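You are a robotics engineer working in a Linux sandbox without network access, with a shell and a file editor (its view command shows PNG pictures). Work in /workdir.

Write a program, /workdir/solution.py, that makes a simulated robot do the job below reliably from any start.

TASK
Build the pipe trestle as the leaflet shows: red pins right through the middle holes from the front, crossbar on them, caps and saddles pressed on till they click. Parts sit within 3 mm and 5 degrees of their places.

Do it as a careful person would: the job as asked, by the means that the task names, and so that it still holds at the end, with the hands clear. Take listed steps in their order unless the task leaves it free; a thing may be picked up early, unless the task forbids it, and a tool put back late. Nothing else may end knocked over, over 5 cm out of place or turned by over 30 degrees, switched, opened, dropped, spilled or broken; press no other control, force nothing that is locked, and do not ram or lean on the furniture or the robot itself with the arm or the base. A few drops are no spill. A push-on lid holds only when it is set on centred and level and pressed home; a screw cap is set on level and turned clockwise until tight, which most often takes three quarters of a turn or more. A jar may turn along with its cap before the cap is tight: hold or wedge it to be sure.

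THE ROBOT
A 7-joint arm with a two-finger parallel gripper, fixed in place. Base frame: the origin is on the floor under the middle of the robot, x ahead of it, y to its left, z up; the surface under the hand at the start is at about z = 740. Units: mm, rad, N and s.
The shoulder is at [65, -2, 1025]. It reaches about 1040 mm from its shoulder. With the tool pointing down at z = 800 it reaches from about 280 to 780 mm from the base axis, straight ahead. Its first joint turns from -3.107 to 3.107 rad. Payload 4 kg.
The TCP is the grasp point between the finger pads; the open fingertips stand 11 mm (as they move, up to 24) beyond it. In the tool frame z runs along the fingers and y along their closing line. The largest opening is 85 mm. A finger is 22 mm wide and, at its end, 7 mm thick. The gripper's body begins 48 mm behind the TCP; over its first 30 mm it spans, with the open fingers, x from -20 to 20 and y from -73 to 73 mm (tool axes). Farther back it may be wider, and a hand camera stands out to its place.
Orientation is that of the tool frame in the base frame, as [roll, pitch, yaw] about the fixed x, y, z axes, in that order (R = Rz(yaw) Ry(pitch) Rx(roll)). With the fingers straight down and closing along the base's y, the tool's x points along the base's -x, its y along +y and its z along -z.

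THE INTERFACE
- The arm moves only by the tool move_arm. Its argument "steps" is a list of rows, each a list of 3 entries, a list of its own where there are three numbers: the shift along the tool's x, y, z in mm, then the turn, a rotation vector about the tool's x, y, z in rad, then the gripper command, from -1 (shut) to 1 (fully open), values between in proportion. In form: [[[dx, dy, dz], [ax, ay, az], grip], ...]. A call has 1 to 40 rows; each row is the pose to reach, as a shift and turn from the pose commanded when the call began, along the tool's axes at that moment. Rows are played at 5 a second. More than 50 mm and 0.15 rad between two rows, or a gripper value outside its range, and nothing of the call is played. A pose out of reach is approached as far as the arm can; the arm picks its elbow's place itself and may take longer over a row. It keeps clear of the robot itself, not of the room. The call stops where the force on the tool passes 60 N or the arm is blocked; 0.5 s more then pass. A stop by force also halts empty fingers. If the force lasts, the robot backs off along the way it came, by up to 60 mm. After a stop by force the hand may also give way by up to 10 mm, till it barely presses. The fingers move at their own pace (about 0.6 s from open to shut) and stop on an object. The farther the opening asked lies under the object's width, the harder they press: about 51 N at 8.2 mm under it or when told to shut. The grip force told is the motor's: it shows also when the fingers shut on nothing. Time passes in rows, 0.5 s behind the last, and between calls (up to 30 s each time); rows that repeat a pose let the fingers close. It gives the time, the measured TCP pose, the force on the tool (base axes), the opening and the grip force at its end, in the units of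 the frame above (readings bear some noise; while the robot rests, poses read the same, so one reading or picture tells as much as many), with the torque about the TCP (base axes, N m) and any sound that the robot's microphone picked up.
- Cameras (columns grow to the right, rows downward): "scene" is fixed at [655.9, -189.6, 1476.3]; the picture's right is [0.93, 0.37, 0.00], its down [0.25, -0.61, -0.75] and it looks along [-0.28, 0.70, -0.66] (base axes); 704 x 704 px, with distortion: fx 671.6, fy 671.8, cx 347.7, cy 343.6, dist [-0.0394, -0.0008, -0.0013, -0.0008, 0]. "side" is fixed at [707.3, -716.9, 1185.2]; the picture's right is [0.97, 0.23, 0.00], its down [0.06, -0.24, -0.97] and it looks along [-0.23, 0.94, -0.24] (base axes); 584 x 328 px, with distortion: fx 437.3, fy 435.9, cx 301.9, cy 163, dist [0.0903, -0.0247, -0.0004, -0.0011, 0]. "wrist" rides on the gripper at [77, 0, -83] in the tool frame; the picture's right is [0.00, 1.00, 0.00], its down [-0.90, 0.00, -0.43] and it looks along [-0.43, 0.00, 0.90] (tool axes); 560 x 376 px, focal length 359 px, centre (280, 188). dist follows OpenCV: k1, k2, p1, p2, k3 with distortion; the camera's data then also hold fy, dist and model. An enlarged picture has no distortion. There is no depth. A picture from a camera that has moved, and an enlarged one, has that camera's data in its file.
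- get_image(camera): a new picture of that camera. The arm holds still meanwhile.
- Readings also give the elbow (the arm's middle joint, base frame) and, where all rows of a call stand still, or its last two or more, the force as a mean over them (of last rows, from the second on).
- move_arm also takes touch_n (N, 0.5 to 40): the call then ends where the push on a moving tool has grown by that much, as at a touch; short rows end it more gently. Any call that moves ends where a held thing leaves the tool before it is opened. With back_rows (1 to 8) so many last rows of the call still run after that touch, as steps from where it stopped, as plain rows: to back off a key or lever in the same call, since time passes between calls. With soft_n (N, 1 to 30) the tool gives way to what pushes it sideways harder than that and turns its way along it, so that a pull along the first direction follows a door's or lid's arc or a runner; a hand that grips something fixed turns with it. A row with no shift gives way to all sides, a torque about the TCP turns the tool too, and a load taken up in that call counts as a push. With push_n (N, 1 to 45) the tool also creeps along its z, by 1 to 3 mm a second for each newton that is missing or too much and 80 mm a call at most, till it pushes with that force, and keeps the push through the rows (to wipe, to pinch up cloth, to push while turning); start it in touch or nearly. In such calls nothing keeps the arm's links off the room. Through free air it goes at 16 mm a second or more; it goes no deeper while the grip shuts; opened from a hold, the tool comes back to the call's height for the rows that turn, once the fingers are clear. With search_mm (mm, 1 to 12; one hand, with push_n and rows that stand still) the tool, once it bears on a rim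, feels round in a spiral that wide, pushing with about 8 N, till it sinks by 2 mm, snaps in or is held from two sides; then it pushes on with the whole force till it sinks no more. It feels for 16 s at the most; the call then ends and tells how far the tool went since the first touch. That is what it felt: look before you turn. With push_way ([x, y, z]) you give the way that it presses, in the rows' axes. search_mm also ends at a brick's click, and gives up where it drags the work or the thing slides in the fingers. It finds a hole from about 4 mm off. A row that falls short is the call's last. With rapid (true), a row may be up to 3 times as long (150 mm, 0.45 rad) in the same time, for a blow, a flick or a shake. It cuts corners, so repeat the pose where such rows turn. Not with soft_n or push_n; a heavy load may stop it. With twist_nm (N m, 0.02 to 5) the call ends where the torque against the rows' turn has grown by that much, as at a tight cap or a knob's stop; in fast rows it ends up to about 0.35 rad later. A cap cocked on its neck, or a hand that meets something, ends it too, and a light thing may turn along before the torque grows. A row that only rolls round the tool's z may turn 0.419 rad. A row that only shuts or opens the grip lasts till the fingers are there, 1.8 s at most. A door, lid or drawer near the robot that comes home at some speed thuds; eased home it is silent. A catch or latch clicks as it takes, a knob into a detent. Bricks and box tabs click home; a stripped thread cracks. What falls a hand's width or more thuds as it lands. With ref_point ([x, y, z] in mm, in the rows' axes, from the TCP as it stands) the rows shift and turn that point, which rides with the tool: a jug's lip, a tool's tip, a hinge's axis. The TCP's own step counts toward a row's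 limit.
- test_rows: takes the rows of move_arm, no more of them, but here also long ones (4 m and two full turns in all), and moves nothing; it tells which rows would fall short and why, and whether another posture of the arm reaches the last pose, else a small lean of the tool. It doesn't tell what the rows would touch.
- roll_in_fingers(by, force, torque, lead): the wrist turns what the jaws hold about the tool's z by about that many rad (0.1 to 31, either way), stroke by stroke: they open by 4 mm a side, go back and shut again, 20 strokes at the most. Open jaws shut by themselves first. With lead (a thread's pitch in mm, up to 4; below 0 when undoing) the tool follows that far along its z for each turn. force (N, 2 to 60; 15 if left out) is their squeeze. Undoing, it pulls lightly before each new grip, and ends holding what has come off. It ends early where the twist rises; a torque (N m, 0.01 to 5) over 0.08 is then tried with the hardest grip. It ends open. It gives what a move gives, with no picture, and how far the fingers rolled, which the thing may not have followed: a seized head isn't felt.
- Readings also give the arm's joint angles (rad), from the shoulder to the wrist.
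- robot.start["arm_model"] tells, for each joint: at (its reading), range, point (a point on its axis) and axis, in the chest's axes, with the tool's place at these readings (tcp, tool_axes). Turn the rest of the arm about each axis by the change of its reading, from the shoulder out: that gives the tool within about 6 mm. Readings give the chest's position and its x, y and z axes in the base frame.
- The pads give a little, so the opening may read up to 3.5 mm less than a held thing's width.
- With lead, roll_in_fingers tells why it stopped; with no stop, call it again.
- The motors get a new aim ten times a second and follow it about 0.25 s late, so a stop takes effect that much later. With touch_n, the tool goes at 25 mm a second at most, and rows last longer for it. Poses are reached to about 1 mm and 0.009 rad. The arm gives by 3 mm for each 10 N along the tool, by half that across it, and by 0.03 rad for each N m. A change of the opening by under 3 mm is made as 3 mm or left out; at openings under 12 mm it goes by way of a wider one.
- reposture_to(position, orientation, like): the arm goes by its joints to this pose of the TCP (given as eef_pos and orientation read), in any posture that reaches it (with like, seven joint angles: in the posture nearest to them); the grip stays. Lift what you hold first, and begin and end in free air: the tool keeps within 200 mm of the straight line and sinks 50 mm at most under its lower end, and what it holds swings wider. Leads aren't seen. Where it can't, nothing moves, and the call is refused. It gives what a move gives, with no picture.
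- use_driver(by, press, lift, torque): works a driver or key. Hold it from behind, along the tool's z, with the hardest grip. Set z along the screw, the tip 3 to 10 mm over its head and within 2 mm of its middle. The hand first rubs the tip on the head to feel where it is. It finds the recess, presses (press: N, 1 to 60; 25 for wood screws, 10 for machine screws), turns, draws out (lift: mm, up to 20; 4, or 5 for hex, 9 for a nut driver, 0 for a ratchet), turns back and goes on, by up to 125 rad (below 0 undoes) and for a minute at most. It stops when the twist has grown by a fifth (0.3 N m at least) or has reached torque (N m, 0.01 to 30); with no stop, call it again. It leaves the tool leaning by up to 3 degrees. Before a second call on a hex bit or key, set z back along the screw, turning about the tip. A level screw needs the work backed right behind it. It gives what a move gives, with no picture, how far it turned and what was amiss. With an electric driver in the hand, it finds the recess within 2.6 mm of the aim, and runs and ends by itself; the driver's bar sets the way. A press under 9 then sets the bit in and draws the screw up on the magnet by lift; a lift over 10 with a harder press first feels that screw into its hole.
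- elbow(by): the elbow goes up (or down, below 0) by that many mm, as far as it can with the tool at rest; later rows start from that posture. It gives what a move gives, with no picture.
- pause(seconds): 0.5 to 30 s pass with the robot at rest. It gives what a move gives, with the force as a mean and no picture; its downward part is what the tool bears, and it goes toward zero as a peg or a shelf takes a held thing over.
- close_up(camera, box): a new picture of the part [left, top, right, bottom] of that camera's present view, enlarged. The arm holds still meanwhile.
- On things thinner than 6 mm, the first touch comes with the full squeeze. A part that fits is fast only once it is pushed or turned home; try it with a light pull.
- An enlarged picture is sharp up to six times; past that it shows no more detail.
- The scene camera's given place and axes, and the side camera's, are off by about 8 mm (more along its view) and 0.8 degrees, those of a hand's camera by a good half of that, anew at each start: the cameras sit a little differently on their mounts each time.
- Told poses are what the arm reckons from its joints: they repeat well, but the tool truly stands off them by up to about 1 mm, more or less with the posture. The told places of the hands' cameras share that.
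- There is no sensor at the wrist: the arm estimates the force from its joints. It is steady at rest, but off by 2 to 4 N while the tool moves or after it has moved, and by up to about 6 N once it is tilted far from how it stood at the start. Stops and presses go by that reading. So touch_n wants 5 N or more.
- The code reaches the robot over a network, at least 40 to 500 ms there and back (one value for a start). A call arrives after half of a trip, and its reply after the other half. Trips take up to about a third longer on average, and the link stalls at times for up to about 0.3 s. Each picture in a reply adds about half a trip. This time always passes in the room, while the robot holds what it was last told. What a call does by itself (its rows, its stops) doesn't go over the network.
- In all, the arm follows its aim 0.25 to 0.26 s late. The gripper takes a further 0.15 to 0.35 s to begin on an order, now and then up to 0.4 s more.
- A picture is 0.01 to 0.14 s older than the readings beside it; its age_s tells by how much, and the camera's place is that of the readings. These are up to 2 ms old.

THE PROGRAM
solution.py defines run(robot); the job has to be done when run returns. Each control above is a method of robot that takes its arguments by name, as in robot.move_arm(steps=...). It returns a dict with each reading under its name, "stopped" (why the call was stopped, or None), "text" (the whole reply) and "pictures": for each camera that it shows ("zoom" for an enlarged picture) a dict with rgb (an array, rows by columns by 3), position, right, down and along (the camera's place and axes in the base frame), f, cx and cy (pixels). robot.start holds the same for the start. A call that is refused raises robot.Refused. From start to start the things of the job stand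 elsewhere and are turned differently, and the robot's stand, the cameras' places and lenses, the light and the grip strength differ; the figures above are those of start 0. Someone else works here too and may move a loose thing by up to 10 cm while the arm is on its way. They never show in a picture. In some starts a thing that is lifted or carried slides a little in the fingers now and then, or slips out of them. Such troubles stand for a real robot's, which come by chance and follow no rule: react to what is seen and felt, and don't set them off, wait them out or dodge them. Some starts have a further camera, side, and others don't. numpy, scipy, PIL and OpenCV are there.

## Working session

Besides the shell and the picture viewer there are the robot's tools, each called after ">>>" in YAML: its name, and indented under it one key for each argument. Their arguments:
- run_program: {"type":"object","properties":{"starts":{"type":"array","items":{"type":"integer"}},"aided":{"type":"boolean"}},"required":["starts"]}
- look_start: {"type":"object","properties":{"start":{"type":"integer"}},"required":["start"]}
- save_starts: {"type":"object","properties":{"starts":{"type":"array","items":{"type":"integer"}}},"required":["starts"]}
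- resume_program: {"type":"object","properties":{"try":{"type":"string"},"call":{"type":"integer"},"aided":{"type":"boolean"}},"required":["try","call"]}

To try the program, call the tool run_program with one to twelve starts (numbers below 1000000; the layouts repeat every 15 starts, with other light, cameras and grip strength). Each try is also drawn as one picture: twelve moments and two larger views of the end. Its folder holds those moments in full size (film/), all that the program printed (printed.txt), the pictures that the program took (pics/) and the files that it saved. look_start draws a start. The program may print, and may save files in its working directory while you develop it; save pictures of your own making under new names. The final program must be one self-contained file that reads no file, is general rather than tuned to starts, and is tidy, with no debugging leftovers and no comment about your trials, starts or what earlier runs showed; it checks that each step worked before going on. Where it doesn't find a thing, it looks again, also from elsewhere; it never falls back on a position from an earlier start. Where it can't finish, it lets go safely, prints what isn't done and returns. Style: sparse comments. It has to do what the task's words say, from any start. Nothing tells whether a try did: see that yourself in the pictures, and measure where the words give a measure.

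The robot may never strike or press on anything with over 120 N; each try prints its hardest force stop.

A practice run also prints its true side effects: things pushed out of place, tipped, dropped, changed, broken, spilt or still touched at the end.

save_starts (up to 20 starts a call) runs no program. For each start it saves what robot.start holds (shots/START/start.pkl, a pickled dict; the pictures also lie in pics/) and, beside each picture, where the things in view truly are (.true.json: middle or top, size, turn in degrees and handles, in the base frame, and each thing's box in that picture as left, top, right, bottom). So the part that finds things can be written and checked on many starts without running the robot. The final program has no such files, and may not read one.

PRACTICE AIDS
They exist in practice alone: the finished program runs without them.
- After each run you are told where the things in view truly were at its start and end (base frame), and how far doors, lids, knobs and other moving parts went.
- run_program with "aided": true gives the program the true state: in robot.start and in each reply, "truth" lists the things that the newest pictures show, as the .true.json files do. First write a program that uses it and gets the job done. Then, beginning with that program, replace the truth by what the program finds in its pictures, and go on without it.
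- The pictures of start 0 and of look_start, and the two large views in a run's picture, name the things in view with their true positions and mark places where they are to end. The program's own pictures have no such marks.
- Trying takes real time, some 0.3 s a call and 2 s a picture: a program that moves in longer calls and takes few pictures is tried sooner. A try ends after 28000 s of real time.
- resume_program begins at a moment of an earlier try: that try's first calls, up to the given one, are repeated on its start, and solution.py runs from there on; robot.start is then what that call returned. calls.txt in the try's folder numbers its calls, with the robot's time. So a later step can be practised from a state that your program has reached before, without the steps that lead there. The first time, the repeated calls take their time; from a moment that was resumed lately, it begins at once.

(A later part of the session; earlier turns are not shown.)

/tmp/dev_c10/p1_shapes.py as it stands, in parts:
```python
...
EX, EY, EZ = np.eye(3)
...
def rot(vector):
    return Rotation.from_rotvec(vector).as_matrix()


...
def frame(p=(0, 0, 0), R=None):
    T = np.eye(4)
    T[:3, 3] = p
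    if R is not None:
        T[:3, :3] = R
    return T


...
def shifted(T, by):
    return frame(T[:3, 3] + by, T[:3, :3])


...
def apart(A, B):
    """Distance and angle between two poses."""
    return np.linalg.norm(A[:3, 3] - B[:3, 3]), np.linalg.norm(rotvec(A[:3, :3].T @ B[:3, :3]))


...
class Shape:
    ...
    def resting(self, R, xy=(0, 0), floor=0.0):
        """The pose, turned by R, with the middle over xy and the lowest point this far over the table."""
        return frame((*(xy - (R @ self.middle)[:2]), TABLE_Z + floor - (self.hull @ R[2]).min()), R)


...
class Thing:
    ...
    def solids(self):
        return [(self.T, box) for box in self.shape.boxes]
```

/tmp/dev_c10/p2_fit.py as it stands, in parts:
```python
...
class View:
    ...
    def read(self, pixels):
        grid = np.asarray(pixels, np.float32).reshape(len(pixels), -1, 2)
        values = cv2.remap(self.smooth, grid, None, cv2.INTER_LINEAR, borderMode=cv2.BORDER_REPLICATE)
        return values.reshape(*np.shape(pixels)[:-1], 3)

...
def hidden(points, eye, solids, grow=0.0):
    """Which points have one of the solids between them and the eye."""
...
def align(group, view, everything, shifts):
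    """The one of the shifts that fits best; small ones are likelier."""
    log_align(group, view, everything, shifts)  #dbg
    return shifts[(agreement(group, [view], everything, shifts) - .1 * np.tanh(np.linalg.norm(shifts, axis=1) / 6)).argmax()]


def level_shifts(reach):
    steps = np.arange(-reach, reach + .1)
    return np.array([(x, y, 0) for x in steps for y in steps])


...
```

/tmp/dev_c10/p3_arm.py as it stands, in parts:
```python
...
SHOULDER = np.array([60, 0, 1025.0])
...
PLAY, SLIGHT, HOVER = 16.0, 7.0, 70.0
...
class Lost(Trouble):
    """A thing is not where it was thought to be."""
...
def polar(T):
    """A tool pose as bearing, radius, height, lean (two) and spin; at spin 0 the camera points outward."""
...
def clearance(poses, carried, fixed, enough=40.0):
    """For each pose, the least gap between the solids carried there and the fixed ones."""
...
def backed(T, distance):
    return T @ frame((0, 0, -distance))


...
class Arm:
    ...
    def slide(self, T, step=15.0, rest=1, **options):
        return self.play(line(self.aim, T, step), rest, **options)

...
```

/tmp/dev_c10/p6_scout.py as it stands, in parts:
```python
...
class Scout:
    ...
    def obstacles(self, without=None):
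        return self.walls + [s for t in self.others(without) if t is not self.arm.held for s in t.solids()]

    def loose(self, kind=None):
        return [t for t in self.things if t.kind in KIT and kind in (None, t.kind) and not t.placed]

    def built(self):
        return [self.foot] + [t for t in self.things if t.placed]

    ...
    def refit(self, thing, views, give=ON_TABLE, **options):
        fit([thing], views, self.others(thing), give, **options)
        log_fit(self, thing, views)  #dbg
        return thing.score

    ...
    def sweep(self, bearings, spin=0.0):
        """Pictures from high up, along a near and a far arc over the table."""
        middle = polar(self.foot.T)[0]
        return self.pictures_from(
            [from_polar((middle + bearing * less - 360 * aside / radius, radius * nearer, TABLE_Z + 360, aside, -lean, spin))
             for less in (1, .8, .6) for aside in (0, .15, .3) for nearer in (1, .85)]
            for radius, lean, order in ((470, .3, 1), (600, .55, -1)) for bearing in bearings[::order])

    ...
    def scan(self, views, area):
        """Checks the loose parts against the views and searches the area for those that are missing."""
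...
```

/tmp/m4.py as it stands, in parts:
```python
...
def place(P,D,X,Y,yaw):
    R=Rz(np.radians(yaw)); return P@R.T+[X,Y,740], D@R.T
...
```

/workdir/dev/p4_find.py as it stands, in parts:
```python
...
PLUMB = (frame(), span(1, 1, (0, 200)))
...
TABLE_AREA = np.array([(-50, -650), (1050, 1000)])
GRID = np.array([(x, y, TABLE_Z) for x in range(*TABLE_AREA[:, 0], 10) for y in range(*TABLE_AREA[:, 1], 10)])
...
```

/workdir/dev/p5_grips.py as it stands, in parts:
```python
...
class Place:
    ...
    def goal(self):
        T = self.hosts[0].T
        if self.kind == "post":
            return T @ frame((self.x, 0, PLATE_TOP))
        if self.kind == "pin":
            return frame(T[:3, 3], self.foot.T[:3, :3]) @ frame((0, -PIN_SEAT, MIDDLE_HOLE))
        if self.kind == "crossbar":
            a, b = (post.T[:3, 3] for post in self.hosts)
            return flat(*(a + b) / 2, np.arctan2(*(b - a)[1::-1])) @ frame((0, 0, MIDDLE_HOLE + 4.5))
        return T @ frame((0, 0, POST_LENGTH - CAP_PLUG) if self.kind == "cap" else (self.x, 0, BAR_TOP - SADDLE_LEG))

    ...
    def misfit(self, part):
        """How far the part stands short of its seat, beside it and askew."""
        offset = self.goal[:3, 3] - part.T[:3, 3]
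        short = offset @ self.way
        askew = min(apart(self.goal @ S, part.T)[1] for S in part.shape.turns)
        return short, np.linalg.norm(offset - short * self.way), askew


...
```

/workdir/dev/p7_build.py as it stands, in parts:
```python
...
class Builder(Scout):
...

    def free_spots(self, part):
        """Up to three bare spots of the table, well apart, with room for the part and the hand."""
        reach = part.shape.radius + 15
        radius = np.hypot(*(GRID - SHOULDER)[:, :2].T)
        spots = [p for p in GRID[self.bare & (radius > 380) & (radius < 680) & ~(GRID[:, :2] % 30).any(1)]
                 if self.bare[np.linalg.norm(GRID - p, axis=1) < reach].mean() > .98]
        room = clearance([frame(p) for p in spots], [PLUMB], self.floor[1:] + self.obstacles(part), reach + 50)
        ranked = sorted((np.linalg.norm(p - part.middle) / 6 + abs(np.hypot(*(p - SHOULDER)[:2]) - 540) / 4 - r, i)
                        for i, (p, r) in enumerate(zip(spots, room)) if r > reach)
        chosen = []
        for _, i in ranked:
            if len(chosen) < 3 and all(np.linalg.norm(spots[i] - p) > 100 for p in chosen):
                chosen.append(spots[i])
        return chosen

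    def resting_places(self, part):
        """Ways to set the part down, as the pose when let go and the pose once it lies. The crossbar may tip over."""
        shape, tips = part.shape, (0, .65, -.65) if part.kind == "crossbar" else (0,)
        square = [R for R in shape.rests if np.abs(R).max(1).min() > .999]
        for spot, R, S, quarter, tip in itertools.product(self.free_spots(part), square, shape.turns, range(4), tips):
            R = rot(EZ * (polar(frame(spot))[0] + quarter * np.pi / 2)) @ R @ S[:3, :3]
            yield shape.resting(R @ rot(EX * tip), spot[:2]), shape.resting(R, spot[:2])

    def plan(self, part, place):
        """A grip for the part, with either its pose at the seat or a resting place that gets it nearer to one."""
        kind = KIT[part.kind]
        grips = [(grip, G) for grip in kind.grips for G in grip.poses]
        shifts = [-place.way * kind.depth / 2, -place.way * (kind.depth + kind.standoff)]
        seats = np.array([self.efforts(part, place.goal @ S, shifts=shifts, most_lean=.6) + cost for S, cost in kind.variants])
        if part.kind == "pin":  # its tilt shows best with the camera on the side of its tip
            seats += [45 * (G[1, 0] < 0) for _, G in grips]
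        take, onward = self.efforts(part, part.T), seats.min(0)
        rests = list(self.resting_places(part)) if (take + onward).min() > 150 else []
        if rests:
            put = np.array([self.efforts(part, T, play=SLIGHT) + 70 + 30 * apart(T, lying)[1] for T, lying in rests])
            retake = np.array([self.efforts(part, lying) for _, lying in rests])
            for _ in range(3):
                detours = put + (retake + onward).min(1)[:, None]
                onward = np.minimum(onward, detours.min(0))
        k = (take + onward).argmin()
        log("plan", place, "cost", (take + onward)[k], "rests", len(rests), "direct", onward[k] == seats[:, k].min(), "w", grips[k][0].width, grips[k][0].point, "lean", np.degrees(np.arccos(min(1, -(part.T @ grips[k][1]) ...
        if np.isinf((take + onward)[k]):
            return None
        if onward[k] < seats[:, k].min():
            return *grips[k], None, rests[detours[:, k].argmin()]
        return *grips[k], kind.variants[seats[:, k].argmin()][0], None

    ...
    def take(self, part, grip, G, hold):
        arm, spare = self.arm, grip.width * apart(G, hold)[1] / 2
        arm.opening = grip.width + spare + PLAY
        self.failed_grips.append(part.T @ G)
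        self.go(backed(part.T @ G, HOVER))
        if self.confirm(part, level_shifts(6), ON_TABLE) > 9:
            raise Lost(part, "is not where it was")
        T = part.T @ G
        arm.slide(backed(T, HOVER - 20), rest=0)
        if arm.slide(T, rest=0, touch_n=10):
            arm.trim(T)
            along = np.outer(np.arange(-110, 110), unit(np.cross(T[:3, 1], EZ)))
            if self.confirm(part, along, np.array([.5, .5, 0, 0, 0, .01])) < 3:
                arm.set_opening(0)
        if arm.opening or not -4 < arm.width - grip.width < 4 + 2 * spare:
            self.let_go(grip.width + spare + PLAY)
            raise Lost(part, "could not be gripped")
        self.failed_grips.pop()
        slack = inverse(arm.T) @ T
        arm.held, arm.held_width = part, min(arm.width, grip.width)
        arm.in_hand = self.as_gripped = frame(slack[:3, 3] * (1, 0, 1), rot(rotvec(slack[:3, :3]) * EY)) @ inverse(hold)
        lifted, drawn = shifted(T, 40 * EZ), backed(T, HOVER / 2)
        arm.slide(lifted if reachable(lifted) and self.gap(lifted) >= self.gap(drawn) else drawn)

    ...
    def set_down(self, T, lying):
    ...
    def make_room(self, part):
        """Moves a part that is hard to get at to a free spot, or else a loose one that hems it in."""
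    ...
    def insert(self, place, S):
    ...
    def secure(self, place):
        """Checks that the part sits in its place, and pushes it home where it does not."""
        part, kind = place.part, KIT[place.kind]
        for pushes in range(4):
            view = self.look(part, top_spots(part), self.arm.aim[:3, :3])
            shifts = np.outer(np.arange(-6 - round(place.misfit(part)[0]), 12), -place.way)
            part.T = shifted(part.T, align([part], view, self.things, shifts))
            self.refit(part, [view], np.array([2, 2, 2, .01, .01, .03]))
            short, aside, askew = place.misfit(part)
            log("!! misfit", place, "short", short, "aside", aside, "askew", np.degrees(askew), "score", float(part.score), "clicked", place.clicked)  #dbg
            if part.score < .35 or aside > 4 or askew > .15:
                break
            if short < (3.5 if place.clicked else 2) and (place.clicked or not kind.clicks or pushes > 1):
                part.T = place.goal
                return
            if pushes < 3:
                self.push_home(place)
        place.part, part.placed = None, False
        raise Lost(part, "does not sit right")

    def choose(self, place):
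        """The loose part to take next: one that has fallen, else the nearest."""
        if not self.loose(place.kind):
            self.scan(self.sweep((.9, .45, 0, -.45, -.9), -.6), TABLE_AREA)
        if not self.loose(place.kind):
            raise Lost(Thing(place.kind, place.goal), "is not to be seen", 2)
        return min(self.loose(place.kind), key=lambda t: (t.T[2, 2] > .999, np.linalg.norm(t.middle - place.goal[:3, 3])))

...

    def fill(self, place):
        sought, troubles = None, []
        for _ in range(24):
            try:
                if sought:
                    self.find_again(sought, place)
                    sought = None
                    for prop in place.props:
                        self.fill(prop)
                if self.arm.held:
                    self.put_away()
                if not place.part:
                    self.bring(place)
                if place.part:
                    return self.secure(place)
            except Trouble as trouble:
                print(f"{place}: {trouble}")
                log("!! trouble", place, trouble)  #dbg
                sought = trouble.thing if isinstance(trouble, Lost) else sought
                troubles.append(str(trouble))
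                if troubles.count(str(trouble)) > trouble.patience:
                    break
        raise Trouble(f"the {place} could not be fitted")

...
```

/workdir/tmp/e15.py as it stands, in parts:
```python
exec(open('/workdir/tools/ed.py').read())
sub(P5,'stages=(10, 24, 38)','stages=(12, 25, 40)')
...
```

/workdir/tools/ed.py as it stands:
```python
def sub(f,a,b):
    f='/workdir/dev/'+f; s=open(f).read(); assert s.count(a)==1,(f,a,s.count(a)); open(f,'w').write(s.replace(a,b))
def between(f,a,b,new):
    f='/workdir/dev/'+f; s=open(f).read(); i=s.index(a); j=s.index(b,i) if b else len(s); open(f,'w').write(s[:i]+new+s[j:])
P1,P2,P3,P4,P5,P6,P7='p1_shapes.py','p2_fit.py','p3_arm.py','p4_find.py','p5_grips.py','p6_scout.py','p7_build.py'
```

```bash
cd /workdir && cat dev/p2_fit.py; cat tmp/c10j.py; cat tools/ed.py; cat dev/drops.py
```

```text
# ---------------------------------------------------------------- fitting shapes to pictures

class Camera:
    """Holds the correction to a camera's told pose, in its own axes, and the table's colour as it shows it."""

    def __init__(self):
        self.fix, self.table = np.eye(4), np.full(3, 128.0)


def sharpness(rgb):
    """By what factor some more blur flattens the strongest edges."""
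    def slope(blur):
        grey = cv2.GaussianBlur(rgb.mean(2), (0, 0), blur)
        return cv2.magnitude(cv2.Sobel(grey, -1, 1, 0), cv2.Sobel(grey, -1, 0, 1)) + 1e-3

    fine, coarse = slope(.7), slope(1.5)
    return np.median((fine / coarse)[fine >= np.percentile(fine, 99.5)])


class View:
    def __init__(self, picture, told, camera, hand):
        self.rgb = np.asarray(picture["rgb"], np.float32)
        self.f, self.centre = picture["f"], np.array([picture["cx"], picture["cy"]]) - .5
        if "dist" in picture:
            K = np.array([[self.f, 0, self.centre[0]], [0, picture.get("fy", self.f), self.centre[1]], [0, 0, 1]])
            plain = K.copy()
            plain[1, 1] = self.f
            self.rgb = cv2.undistort(self.rgb, K, np.asarray(picture["dist"], float), None, plain)
        self.size = np.array(self.rgb.shape[1::-1])
        self.told, self.camera, self.hand = told, camera, hand
        self.smooth = cv2.GaussianBlur(self.rgb, (0, 0), .7)
        self.slack = np.interp(sharpness(self.rgb), (1.4, 1.75), (1.3, .9))

    @property
    def T(self):
        return self.told @ self.camera.fix

    def pixels(self, points):
        Y = carry(inverse(self.T), points)
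        return self.centre + self.f * Y[..., :2] / np.maximum(Y[..., 2:], 1.0)

    def scale(self, point):
        """Pixels for each mm at this point."""
        return self.f / max(carry(inverse(self.T), point)[2], 1.0)

    def on_level(self, pixels, z):
        T, offset = self.T, (np.asarray(pixels, float) - self.centre) / self.f
        rays = np.concatenate([offset, np.ones_like(offset[..., :1])], -1) @ T[:3, :3].T
        return T[:3, 3] + rays * (z - T[2, 3]) / np.minimum(rays[..., 2:], -1e-3)

    def inside(self, pixels, border=3):
        return ((pixels > border) & (pixels < self.size - 1 - border)).all(-1)

    def read(self, pixels):
        grid = np.asarray(pixels, np.float32).reshape(len(pixels), -1, 2)
        values = cv2.remap(self.smooth, grid, None, cv2.INTER_LINEAR, borderMode=cv2.BORDER_REPLICATE)
        return values.reshape(*np.shape(pixels)[:-1], 3)

    def free_of(self, solids):
        """A mask of the pixels that show neither the hand nor one of the solids."""
        mask = np.zeros(self.rgb.shape[:2], np.uint8)
        mask[3:-3, 3:-3] = 1
        for T, box in [*self.hand, *solids]:
            Y = carry(inverse(self.T) @ T, corners(box + [[-1.5], [1.5]]))
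            if Y[:, 2].min() > 1:
                uv = np.clip(self.centre + self.f * Y[:, :2] / Y[:, 2:], -2e4, 2e4)
                cv2.fillConvexPoly(mask, cv2.convexHull(uv.round().astype(np.int32)), 0)
        return mask


def hidden(points, eye, solids, grow=0.0):
    """Which points have one of the solids between them and the eye."""
    result = np.zeros(len(points), bool)
    for T, box in solids:
        back = inverse(T)
        start = carry(back, points)
        way = carry(back, eye) - start + 1e-9
        a, b = (box[0] - grow - start) / way, (box[1] + grow - start) / way
        enter, leave = np.minimum(a, b).max(1), np.maximum(a, b).min(1)
        result |= (enter < leave) & (leave > 0) & (enter < 1)
    return result


def outline(shape, T, view):
    """Samples on the shape's silhouette: points, inward normals in the picture and colours."""
    gap = max(2.5, view.scale(carry(T, shape.middle)) * 1.2, shape.radius * view.scale(T[:3, 3]) / 25)
    hulls = []
    for vertices, colour in shape.pieces:
        X = carry(T, vertices)
        uv = view.pixels(X)
        order = cv2.convexHull(uv.astype(np.float32), returnPoints=False)[:, 0]
        X, uv = X[order], uv[order]
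        side = np.roll(uv, -1, 0) - uv
        normal = unit(side[:, ::-1] * (-1, 1))
        normal *= np.sign((normal * (uv.mean(0) - uv)).sum())
        hulls.append((X, uv, np.linalg.norm(side, axis=1), normal, colour))
    found = []
    for X, uv, length, normal, colour in (hull for hull in hulls if hull[4] is not None):
        ends = np.cumsum(length)
        at = np.arange(gap / 2, ends[-1], max(gap, ends[-1] / 400))
        k = np.searchsorted(ends, at)
        points = X[k] + (np.roll(X, -1, 0) - X)[k] * (1 - (ends[k] - at) / length[k])[:, None]
        outside = view.pixels(points) - normal[k] * 1.5
        free = np.ones(len(k), bool)
        for _, other, _, inward, _ in hulls:
            free &= (outside @ inward.T - (other * inward).sum(1)).min(1) < 0
        found.append(np.hstack([points, normal[k], np.tile(colour, (len(k), 1))])[free])
    return np.vstack(found) if found else np.zeros((0, 11))


def edge_samples(thing, view, solids):
    """The edges of the thing that this view should show."""
    shape, T, eye = thing.shape, thing.T, view.T[:3, 3]
    edges = shape.edges
    points, R = carry(T, edges[:, :3]), T[:3, :3]
    keep = (unit(eye - points) * (edges[:, 9:12] @ R.T)).sum(1) > .22
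    keep &= ~hidden(points + edges[:, 9:12] @ R.T * .8, eye, thing.solids(), -.3)
    edges, points = edges[keep], points[keep]
    uv = view.pixels(points)
    normal = unit((view.pixels(points + edges[:, 3:6] @ R.T * .1) - uv)[:, ::-1] * (-1, 1))
    normal *= np.sign((normal * (view.pixels(points + edges[:, 6:9] @ R.T * .1) - uv)).sum(1, keepdims=True))
    samples = np.vstack([np.hstack([points, normal, edges[:, 12:]]), outline(shape, T, view)])
    samples = samples[view.inside(view.pixels(samples[:, :3]))]
    samples = samples[~hidden(samples[:, :3], eye, solids, .2) & ~hidden(samples[:, :3], eye, view.hand, .8)]
    return samples[:, :3], samples[:, 3:5], samples[:, 5:]


def rise_of(change, colour):
    mixed = (change @ colour.reshape(-1, 2, 3).transpose(0, 2, 1)).max(2)
    return np.where(colour.any(1)[:, None], mixed, np.linalg.norm(change, axis=2))


def find_edges(view, uv, normal, colour, radius):
    """For each sample, the offset along its normal to the likeliest edge, and that edge's strength."""
    step = max(.25, radius / 20)
    lag = max(1, round(.75 / step))
    count = int(radius / step) + 2
    s = np.arange(-count - lag, count + lag + 1) * step
    along = (normal[:, ::-1] * (-1, 1))[:, None, None] * np.array([-1.5, 0, 1.5])[:, None]
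    profile = view.read(uv[:, None, None] + s[:, None, None] * normal[:, None, None] + along).mean(2)
    change, s = profile[:, 2 * lag:] - profile[:, :-2 * lag], s[lag:-lag]
    rise = rise_of(change, colour)
    peak = (rise[:, 1:-1] >= rise[:, :-2]) & (rise[:, 1:-1] > rise[:, 2:]) & (rise[:, 1:-1] > 0)
    merit = np.sqrt(np.abs(rise[:, 1:-1])) * peak * np.exp(-.5 * (s[1:-1] / (.7 * radius)) ** 2)
    k, rows = merit.argmax(1) + 1, np.arange(len(uv))
    a, b, c = rise[rows, k - 1], rise[rows, k], rise[rows, k + 1]
    offset = s[k] + step * np.clip(.5 * (a - c) / np.minimum(a - 2 * b + c, -1e-6), -1, 1)
    return offset, np.where(merit.max(1) > 0, b, 0)


def agreement(group, views, everything, shifts, width=.7):
    """For each shift, how well the edges of a group of things then lie on those seen, give or take a width."""
    merit, count = np.zeros(len(shifts)), 1
    for thing, view in itertools.product(group, views):
        X, normal, colour = edge_samples(thing, view, [s for t in everything if t is not thing for s in t.solids()])
        if len(X):
            uv = view.pixels(X[:, None] + shifts)
            across = normal[:, None] * max(1.0, width * view.scale(thing.middle))
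            rise = rise_of(view.read(uv + across) - view.read(uv - across), colour)
            merit += (np.clip(rise, 0, None) / (np.abs(rise) + 15)).sum(0)
            count += len(X)
    return merit / max(count, 20 * len(views))


def align(group, view, everything, shifts):
    """The one of the shifts that fits best; small ones are likelier."""
    log_align(group, view, everything, shifts)  #dbg
    return shifts[(agreement(group, [view], everything, shifts) - .1 * np.tanh(np.linalg.norm(shifts, axis=1) / 6)).argmax()]


def level_shifts(reach):
    steps = np.arange(-reach, reach + .1)
    return np.array([(x, y, 0) for x in steps for y in steps])


ON_TABLE, LEVEL, ANY_WAY = np.array([(30, 30, 0, 0, 0, .5), (30, 30, 15, 0, 0, .5), (10, 10, 10, .3, .3, .3)])


def fit(things, views, others=(), give=ON_TABLE, radii=(1.5, 1, .7, .5, .5), axes=None, camera_give=None):
    """Moves the things (and with camera_give the views' camera) until their edges lie on those seen.

    give tells how far each may shift and turn, along and about the axes (by default the base's).
    """
    axes = np.eye(3) if axes is None else axes
    spread = np.concatenate([np.tile(give, len(things)), np.zeros(6) if camera_give is None else camera_give])
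    free, moved = spread > 0, np.zeros(len(spread))
    for radius in radii:
        rows, errors, limits = [], [], []
        for i, thing in enumerate(things):
            solids = [s for other in [*things, *others] if other is not thing for s in other.solids()]
            seen = met = 0
            for view in views:
                X, normal, colour = edge_samples(thing, view, solids)
                if len(X) < 4:
                    continue
                scale = view.scale(thing.middle)
                reach = max(radius * scale, 1.6)
                offset, strength = find_edges(view, view.pixels(X), normal, colour, reach)
                ok = strength > 5
                seen += len(X)
                met += (np.clip(strength / 10, 0, 1) * (np.abs(offset) < max(view.slack, .45 * scale))).sum()
                Y, R = carry(inverse(view.T), X), view.T[:3, :3]
                g = np.c_[normal, -(normal * Y[:, :2]).sum(1) / Y[:, 2]] * view.f / Y[:, 2:]
                J = np.zeros((len(X), len(spread)))
                J[:, 6 * i:6 * i + 6] = np.hstack([g @ R.T @ axes, np.cross(X - thing.middle, g @ R.T) @ axes])
                J[:, -6:] = -np.hstack([g, np.cross(Y, g)])
                noise = max(.7, .35 * scale) / np.sqrt(np.clip(strength[ok] / 20, 0, 1))
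                rows.append(J[ok] / noise[:, None])
                errors.append(offset[ok] / noise)
                limits.append(max(.3 * reach, .45) / noise)
            thing.score, thing.evidence = met / max(seen, 16), met - .45 * seen
        if not rows:
            return
        J, error, limit = np.vstack(rows)[:, free], np.concatenate(errors), np.concatenate(limits)
        prior, delta = 1 / spread[free] ** 2, np.zeros(free.sum())
        for widen in (2, 1.4, 1, 1):
            weight = 1 / (1 + ((error - J @ delta) / (limit * widen)) ** 2) ** 2
            delta = np.linalg.solve(J.T @ (J * weight[:, None]) + np.diag(prior),
                                    J.T @ (error * weight) - prior * moved[free])
        change = np.zeros(len(spread))
        change[free] = delta
        moved += change
        for thing, (shift, spin) in zip(things, change.reshape(-1, 2, 3)):
            middle = thing.middle
            thing.T = frame(middle + axes @ shift, rot(axes @ spin)) @ shifted(thing.T, -middle)
        if camera_give is not None:
            views[0].camera.fix = views[0].camera.fix @ frame(change[-6:-3], rot(change[-3:]))
exec(open('/workdir/dev/dbg.py').read())
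def builder(d):
    b=Builder.__new__(Builder)
    b.things=mk(d['things']); b.foot=b.things[0]; b.walls=d['walls']; b.floor=d['floor']; b.bare=d['bare']; b.failed_grips=[]
    class A: held=None
    b.arm=A()
    return b
if __name__=='__main__':
  for n in (1,2,3,4):
    d=pickle.load(open(f'/workdir/runs/034_start178/study{n}.pkl','rb'))
    b=builder(d); part=Thing('post',d['found'][0]); b.things.append(part)
    t=time.time(); print(show(part),'spots',b.free_spots(part),time.time()-t)
    t=time.time(); p=b.plan(part,places_on(b.foot)[0]); print(p and (p[0].point,p[2] is None,p[3] and p[3][0][:3,2:].T),time.time()-t)
  im=np.zeros((165,110,3),np.uint8); 
  for p in GRID[b.bare]: im[int(p[1]+650)//10,int(p[0]+50)//10]=(0,160,0)
  for t in b.things:
      for p in GRID[hidden(GRID,t.middle+3000*EZ,t.solids(),3)]: im[int(p[1]+650)//10,int(p[0]+50)//10]=(0,0,255)
  cv2.circle(im,(11,65),38,(255,255,255)); cv2.circle(im,(11,65),68,(255,255,255))
  cv2.imwrite('/workdir/tmp/m.png',cv2.resize(im[::-1],None,fx=4,fy=4,interpolation=cv2.INTER_NEAREST))
def sub(f,a,b):
    f='/workdir/dev/'+f; s=open(f).read(); assert s.count(a)==1,(f,a,s.count(a)); open(f,'w').write(s.replace(a,b))
def between(f,a,b,new):
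    f='/workdir/dev/'+f; s=open(f).read(); i=s.index(a); j=s.index(b,i) if b else len(s); open(f,'w').write(s[:i]+new+s[j:])
P1,P2,P3,P4,P5,P6,P7='p1_shapes.py','p2_fit.py','p3_arm.py','p4_find.py','p5_grips.py','p6_scout.py','p7_build.py'

import random
_play = Arm.play
def _dropping(self, poses, rest=0, **options):
    poses = list(poses)
    if not self.held or options:
        self.fuse = None if not self.held else 1e9
    elif getattr(self, "fuse", None) is None:
        done = getattr(self, "dropped", set())
        self.fuse = _RNG.uniform(4, 50) if self.held.kind not in done and _RNG.random() < DROP_P else 1e9
    if self.held and not options:
        if self.fuse < len(poses) and self.held.middle[2] > 775:
            self.dropped = getattr(self, "dropped", set()) | {self.held.kind}
            k, self.fuse = max(int(self.fuse), 0), None
            _play(self, poses[:k], 0)
            log("!! DROP", self.held.kind, self.held.middle.round())
            self.opening = self.held_width + 7
            _play(self, poses[k:k + 1] * 2 + poses[k + 1:k + 3], 0)
            self.lose()
        self.fuse -= len(poses)
    return _play(self, poses, rest, **options)
Arm.play = _dropping
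DROP_P = .6
_run2 = _run
def _run(robot):
    global _RNG
    _RNG = random.Random(int(sum(robot.start["eef_pos"]) * 10 + robot.start["pictures"]["wrist"]["rgb"].sum() % 1000))
    _run2(robot)
```

```bash
cd /workdir && cp -r dev /tmp/dev_c11 && grep -n "LIKELY\b.*=\|GRID =" dev/p4_find.py dev/p2_fit.py; cat > tmp/e16.py <<'EOF'
exec(open('/workdir/tools/ed.py').read())
between(P7,'    def free_spots(self, part):','    def plan(self, part, place):','''    def free_spots(self, part):
        """Up to three bare spots of the table, well apart; where it can be, with room for the part however it lies."""
        radius = np.hypot(*(GRID - SHOULDER)[:, :2].T)
        within = GRID[self.bare & (radius > 380) & (radius < 680) & ~(GRID[:, :2] % 30).any(1)]
        chosen = []
        for reach in (part.shape.radius + 15, 40):
            spots = [p for p in within if self.bare[np.linalg.norm(GRID - p, axis=1) < reach].mean() > .98]
            room = clearance([frame(p) for p in spots], [PLUMB], self.floor[1:] + self.obstacles(part), reach + 50)
            costs = [np.linalg.norm(p - part.middle) / 6 + abs(np.hypot(*(p - SHOULDER)[:2]) - 540) / 4 for p in spots]
            for i in np.argsort(costs - room):
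                if len(chosen) < 3 and room[i] > reach and all(np.linalg.norm(spots[i] - p) > 100 for p in chosen):
                    chosen.append(spots[i])
        return chosen

    def has_room(self, part, T):
        there = Thing(part.kind, T)
        return (clearance([frame()], there.solids(), self.floor[1:] + self.obstacles(part))[0] > 14
                and self.bare[hidden(GRID, there.middle + 3000 * EZ, there.solids(), 14)].mean() > .92)

    def resting_places(self, part):
        """Ways to set the part down, as the pose when let go and the pose once it lies. The crossbar may tip over."""
        shape, tips = part.shape, (0, .65, -.65) if part.kind == "crossbar" else (0,)
        square = [R for R in shape.rests if np.abs(R).max(1).min() > .999]
        for spot, R, quarter in itertools.product(self.free_spots(part), square, range(4)):
            R = rot(EZ * (polar(frame(spot))[0] + quarter * np.pi / 2)) @ R
            if self.has_room(part, shape.resting(R, spot[:2])):
                for S, tip in itertools.product(shape.turns, tips):
                    yield tuple(shape.resting(R @ S[:3, :3] @ rot(EX * angle), spot[:2]) for angle in (tip, 0))

''')
between(P7,'    def choose(self, place):','    def fill(self, place):','''    def candidates(self, place):
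        """The loose parts for a place: first any that has fallen, then the nearest."""
        if not self.loose(place.kind):
            self.scan(self.sweep((.9, .45, 0, -.45, -.9), -.6), TABLE_AREA)
        if not self.loose(place.kind):
            raise Lost(Thing(place.kind, place.goal), "is not to be seen", 2)
        return sorted(self.loose(place.kind), key=lambda t: (t.T[2, 2] > .999, np.linalg.norm(t.middle - place.goal[:3, 3])))

    def bring(self, place):
        """Takes a part to its place, or one step nearer to a grip that suits the place."""
        parts = self.candidates(place)
        for part in parts:
            if plan := self.plan(part, place):
                grip, G, S, rest = plan
                self.take(part, grip, G, G)
                return self.set_down(*rest) if rest else self.insert(place, S)
        self.make_room(parts[0])

''')
sub(P7,'''            shifts = np.outer(np.arange(-6 - round(place.misfit(part)[0]), 12), -place.way)
            part.T = shifted(part.T, align([part], view, self.things, shifts))
            self.refit(part, [view], np.array([2, 2, 2, .01, .01, .03]))
''','''            before, along = part.T, np.outer(np.arange(-6 - round(place.misfit(part)[0]), 12), -place.way)
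            for shifts in (along, np.vstack(along[:, None] + level_shifts(3))):
                part.T = before
                part.T = shifted(before, align([part], view, self.things, shifts))
                if self.refit(part, [view], np.array([2, 2, 2, .01, .01, .03])) > .45:
                    break
''')
sub(P5,'''        askew = min(apart(self.goal @ S, part.T)[1] for S in part.shape.turns)
''','''        if self.kind == "pin":
            askew = np.linalg.norm(part.T[:3, 1] - self.way)
        else:
            askew = min(apart(self.goal @ S, part.T)[1] for S in part.shape.turns)
''')
sub(P7,'''        lifted, drawn = shifted(T, 40 * EZ), backed(T, HOVER / 2)
''','''        posts = [solid for t in self.built() if t.kind == "post" for solid in t.solids()]
        if part.kind == "pin" and clearance([frame()], part.solids(), posts)[0] < -2:
            T = shifted(T, -55 * part.T[:3, 1])
            arm.slide(T, 5)
        lifted, drawn = shifted(T, 40 * EZ), backed(T, HOVER / 2)
''')
EOF
python3 tmp/e16.py && python3 tools/build.py dev && python3 tmp/c10j.py
```

```text
dev/p4_find.py:5:LIKELY, SURE, CERTAIN = .45, .65, .72
dev/p4_find.py:259:GRID = np.array([(x, y, TABLE_Z) for x in range(*TABLE_AREA[:, 0], 10) for y in range(*TABLE_AREA[:, 1], 10)])
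dev 1996 lines
post (510.3 282.5 755.0) yaw 50.3 tilt 90.0 sc 0.00 ev 0 spots [array([180., 660., 740.]), array([420., 450., 740.]), array([510., 270., 740.])] 0.2227649688720703
(array([  0.,   0., 105.]), True, array([[  0.78,  -0.62,   0.  ],
       [353.63, 503.1 , 755.  ]])) 2.8767876625061035
post (367.4 311.1 767.0) yaw 82.4 tilt 90.0 sc 0.00 ev 0 spots [array([180., 660., 740.]), array([420., 450., 740.]), array([240., 540., 740.])] 0.22521114349365234
(array([  0.,   0., 105.]), True, array([[  0.,   0.,   1.],
       [420., 450., 740.]])) 3.0300168991088867
post (179.9 660.4 755.0) yaw 169.4 tilt 90.0 sc 0.00 ev 0 spots [array([180., 660., 740.]), array([240., 540., 740.]), array([-30., 540., 740.])] 0.22666263580322266
(array([  0.,   0., 105.]), True, array([[  0.95,  -0.32,   0.  ],
       [159.36, 566.88, 755.  ]])) 2.281100034713745
post (149.0 712.6 755.0) yaw 170.4 tilt 90.0 sc 0.00 ev 0 spots [array([180., 660., 740.]), array([-30., 540., 740.]), array([240., 540., 740.])] 0.2264254093170166
(array([  0.,   0., 105.]), True, array([[  0.95,  -0.32,   0.  ],
       [159.36, 566.88, 755.  ]])) 2.263307809829712
```

```bash
cd /workdir && sed -i 's/np.array(\[2, 2, 2, .01, .01, .03\])) > .45:/np.array([2, 2, 2, .01, .01, .03])) > LIKELY:/' dev/p7_build.py && python3 tools/build.py dev drops && cat tools/drops.sh tools/check.py && cat dev/log.py
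```

```text
dev 2026 lines
#!/bin/bash
# drops.sh RUN : what happened after each drop
for d in /workdir/runs/$1_start*; do echo "== $(basename $d) $(tail -n 1 $d/log.txt) $(grep -E 'Stopped|built|Error' $d/printed.txt | head -1)"; python3 - $d/log.txt <<'P'
import re,sys
out=[]
for l in open(sys.argv[1]):
    n=l.split()[0]
    m=re.search(r'!! DROP (\w+) \[(.*)\]',l)
    if m: out.append('\n  %sDROP %s@%s'%(n,m[1],','.join(m[2].replace('.','').split()))); continue
    m=re.search(r'study#(\d+) (\w+) \[(.*?)\] -> (\w+ \((.*?)\) yaw \S+ tilt (\S+) sc (\S+)|None)',l)
    if m: out.append('st%s:'%m[1]+('%s/t%.0f/%s'%(','.join('%.0f'%float(v) for v in m[5].split()),float(m[6]),m[7]) if m[5] else 'x')); continue
    m=re.search(r'!! trouble (?:left |right )?(\w+) (.*)',l)
    if m: out.append(n+('SLIP' if 'slipped' in m[2] else '<'+m[2].replace('the '+m[1]+' ','')+'>')); continue
    m=re.search(r'plan .* cost (\S+) rests (\d+) direct False',l)
    if m: out.append('R%.0f'%float(m[1])); continue
    m=re.search(r'misfit (?:left |right )?(\w+) short (\S+) aside (\S+) askew (\S+) score (\S+) clicked (\w)',l)
    if m: out.append(m[1][:3]+('' if abs(float(m[2]))<2.5 and float(m[3])<3 and float(m[5])>.65 else '(%.0f %.0f %s)'%(float(m[2]),float(m[3]),m[5]))); continue
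    m=re.search(r'^(\[\d+\]) left (\D*) (\S+) ',l)
    if m and float(m[3])>6: out.append('STOP%.0f'%float(m[3])); continue
    if 'untwisted' in l: out.append('UNTWIST')
print('  '+' '.join(out))
P
done
"""check.py RUN : one line per start from printed.txt"""
import sys,glob
for r in sorted(glob.glob(f'/workdir/runs/{sys.argv[1]}_start*')):
    print(r.split('/')[-1], ' | '.join(open(r+'/printed.txt').read().splitlines())[:400])
import pickle, time, re
np.set_printoptions(precision=2, suppress=True, linewidth=200)
_LOG = open("log.txt", "w")
_STATE = dict(truth=None, n=0, calls=0)
KIND = {'trestle foot': 'foot', 'sleeved crossbar': 'crossbar', 'trestle post': 'post', 'locking pin': 'pin', 'post cap': 'cap', 'pipe saddle': 'saddle'}
def log(*a):
    print("[%d]" % _STATE["calls"], *["%.2f" % v if isinstance(v, float) else v for v in a], file=_LOG, flush=True)
def log_move(arm, batch, options, reply):
    lines = [l for l in reply["text"].splitlines() if not re.match(r"(time_s|eef_pos|orientation|contact_force|moment|gripper_width|finger_force|joint angles|elbow|chest|mean force|truth|joints allow)", l)]
    err = arm.T[:3, 3] - batch[-1][:3, 3]
    log("  mv t=%.0f" % reply["time_s"], len(batch), arm.T[:3, 3].round(1), "err", err.round(1), (rotvec(arm.T[:3, :3] @ batch[-1][:3, :3].T) * 1000).round(0), "F", arm.force.round(0), "w", arm.width, "j3,7", round(arm.joints[2], 2), round(arm.joints[6], 2),
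        {k: v for k, v in options.items() if k != "push_way"} or "", reply["stopped"] or "", " | ".join(lines)[:260])
def overlay(view, things, others, scale=1.0):
    im = np.clip(view.rgb[:, :, ::-1], 0, 255).astype(np.uint8).copy()
    for t in things:
        X, n, c = edge_samples(t, view, [s for o in others if o is not t for s in o.solids()])
        if len(X) < 1: continue
        off, st = find_edges(view, view.pixels(X), n, c, max(1.6, view.scale(t.middle) * .8))
        for u, o, s in zip(view.pixels(X), off, st):
            good = s > 5 and abs(o) < max(view.slack, .45 * view.scale(t.middle))
            cv2.circle(im, (int(round(u[0] * 4)), int(round(u[1] * 4))), 4, (0, 255, 255) if good else (255, 0, 255), -1, cv2.LINE_AA, 2)
    return im
def show(t):
    return '%s (%.1f %.1f %.1f) yaw %.1f tilt %.1f sc %.2f ev %.0f' % (t.kind, *t.middle, np.degrees(yaw_of(t.T)), np.degrees(np.arccos(np.clip(t.T[2, 2], -1, 1))), t.score, t.evidence)
def log_fit(b, thing, views):
    _STATE["n"] += 1
    truth = [t for t in _STATE["truth"] or [] if KIND.get(t["name"]) == thing.kind]
    near = min(truth, key=lambda t: np.linalg.norm(thing.middle - t["centre"])) if truth else None
    log("fit#%d" % _STATE["n"], show(thing), ("true %s %s" % (near["centre"], near["yaw"])) if near else "")
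    if views:
        im = overlay(views[-1], [thing], b.things)
        cv2.putText(im, "%d %s %.2f" % (_STATE["n"], thing.kind, thing.score), (4, 18), 0, .6, (255, 255, 255), 2, cv2.LINE_AA)
        cv2.imwrite("fit%03d.jpg" % _STATE["n"], im, [cv2.IMWRITE_JPEG_QUALITY, 88])
def log_hold(b, before, tag):
    R = b.arm.T[:3, :3]; part = b.arm.held
    log("hold", tag, part.kind, "shift", R.T @ (part.middle - carry(before, part.shape.middle)), "turn", np.degrees(R.T @ rotvec(part.T[:3, :3] @ before[:3, :3].T)), "sc", float(part.score), "ev", int(part.evidence))
class _Spy:
    def __init__(self, robot):
        self._robot = robot; self.start = robot.start; self.Refused = robot.Refused
        _STATE["truth"] = robot.start.get("truth")
    def __getattr__(self, name):
        f = getattr(self._robot, name)
        def call(**kw):
            r = f(**kw); _STATE["calls"] += 1
            if r.get("truth") and r.get("pictures"): _STATE["truth"] = r["truth"]
            return r
        return call
_run = run
def run(robot):
    t = time.process_time()
    try:
        _run(_Spy(robot))
    finally:
        log("cpu", time.process_time() - t)
def log_search(kind, peaks, things):
    log("search", kind, " ".join("%.2f/%.2f/%d" % (m, t.score, t.evidence) for (m, _), t in zip(peaks, things)), "best", show(max(things, key=lambda t: t.evidence)))
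def log_views(views):
    log("views", len(views))
def log_things(b, views):
    for t in b.things: log("thing", show(t))
    _STATE["m"] = _STATE.get("m", 0) + 1
    ims = [cv2.resize(overlay(v, b.things, b.things), (560, 376)) for v in views][-18:]
    ims += [ims[0] * 0] * (-len(ims) % 3)
    cv2.imwrite("views%d.jpg" % _STATE["m"], np.vstack([np.hstack(ims[k:k + 3]) for k in range(0, len(ims), 3)]), [cv2.IMWRITE_JPEG_QUALITY, 85])
    pickle.dump(dict(views=[dict(jpg=cv2.imencode(".png", np.uint8(np.clip(v.rgb, 0, 255)))[1], f=v.f, centre=v.centre, told=v.told, hand=v.hand) for v in views], fix=b.camera.fix, table=b.camera.table,
                     things=[(t.kind, t.T, t.placed) for t in b.things], walls=b.walls, floor=b.floor, bare=b.bare), open("scan%d.pkl" % _STATE["m"], "wb"))
def _pack(v):
    return dict(jpg=cv2.imencode(".png", np.uint8(np.clip(v.rgb, 0, 255)))[1], f=v.f, centre=v.centre, told=v.told, hand=v.hand, fix=v.camera.fix)
def log_stage(b):
    _STATE["n"] += 1
    cv2.imwrite("fit%03d.jpg" % _STATE["n"], overlay(_STATE["view"], b.built(), b.things), [cv2.IMWRITE_JPEG_QUALITY, 88])
    log("stage picture", _STATE["n"])
def log_align(group, view, everything, shifts):
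    if _STATE.get("view") is view: return
    _STATE["view"] = view
    pickle.dump(dict(view=_pack(view), things=[(t.kind, t.T, t.placed, t in group) for t in everything], shifts=shifts, truth=_STATE["truth"]), open("al%03d.pkl" % (_STATE["n"] + 1), "wb"))
def log_study(b, kind, point, found, views):
    _STATE["s"] = _STATE.get("s", 0) + 1
    log("study#%d" % _STATE["s"], kind, point.round(), "->", show(found[0]) if found else None, _truth(kind))
    if views: cv2.imwrite("study%d.jpg" % _STATE["s"], np.hstack([cv2.resize(overlay(v, found[:1], b.things), (560, 376)) for v in views]), [cv2.IMWRITE_JPEG_QUALITY, 85])
    pickle.dump(dict(views=[_pack(v) for v in views], fix=b.camera.fix, table=b.camera.table, part=(kind, point), found=[t.T for t in found], things=[(t.kind, t.T, t.placed) for t in b.things], walls=b.walls, floor=b.floor, bare=b.bare), open("study%d.pkl" % _STATE["s"], "wb"))
def _truth(kind):
    return " ".join("true %s %s" % (np.round(t["centre"]), t.get("size")) for t in _STATE["truth"] or [] if KIND.get(t["name"]) == kind and t["centre"][2] < 900)
```

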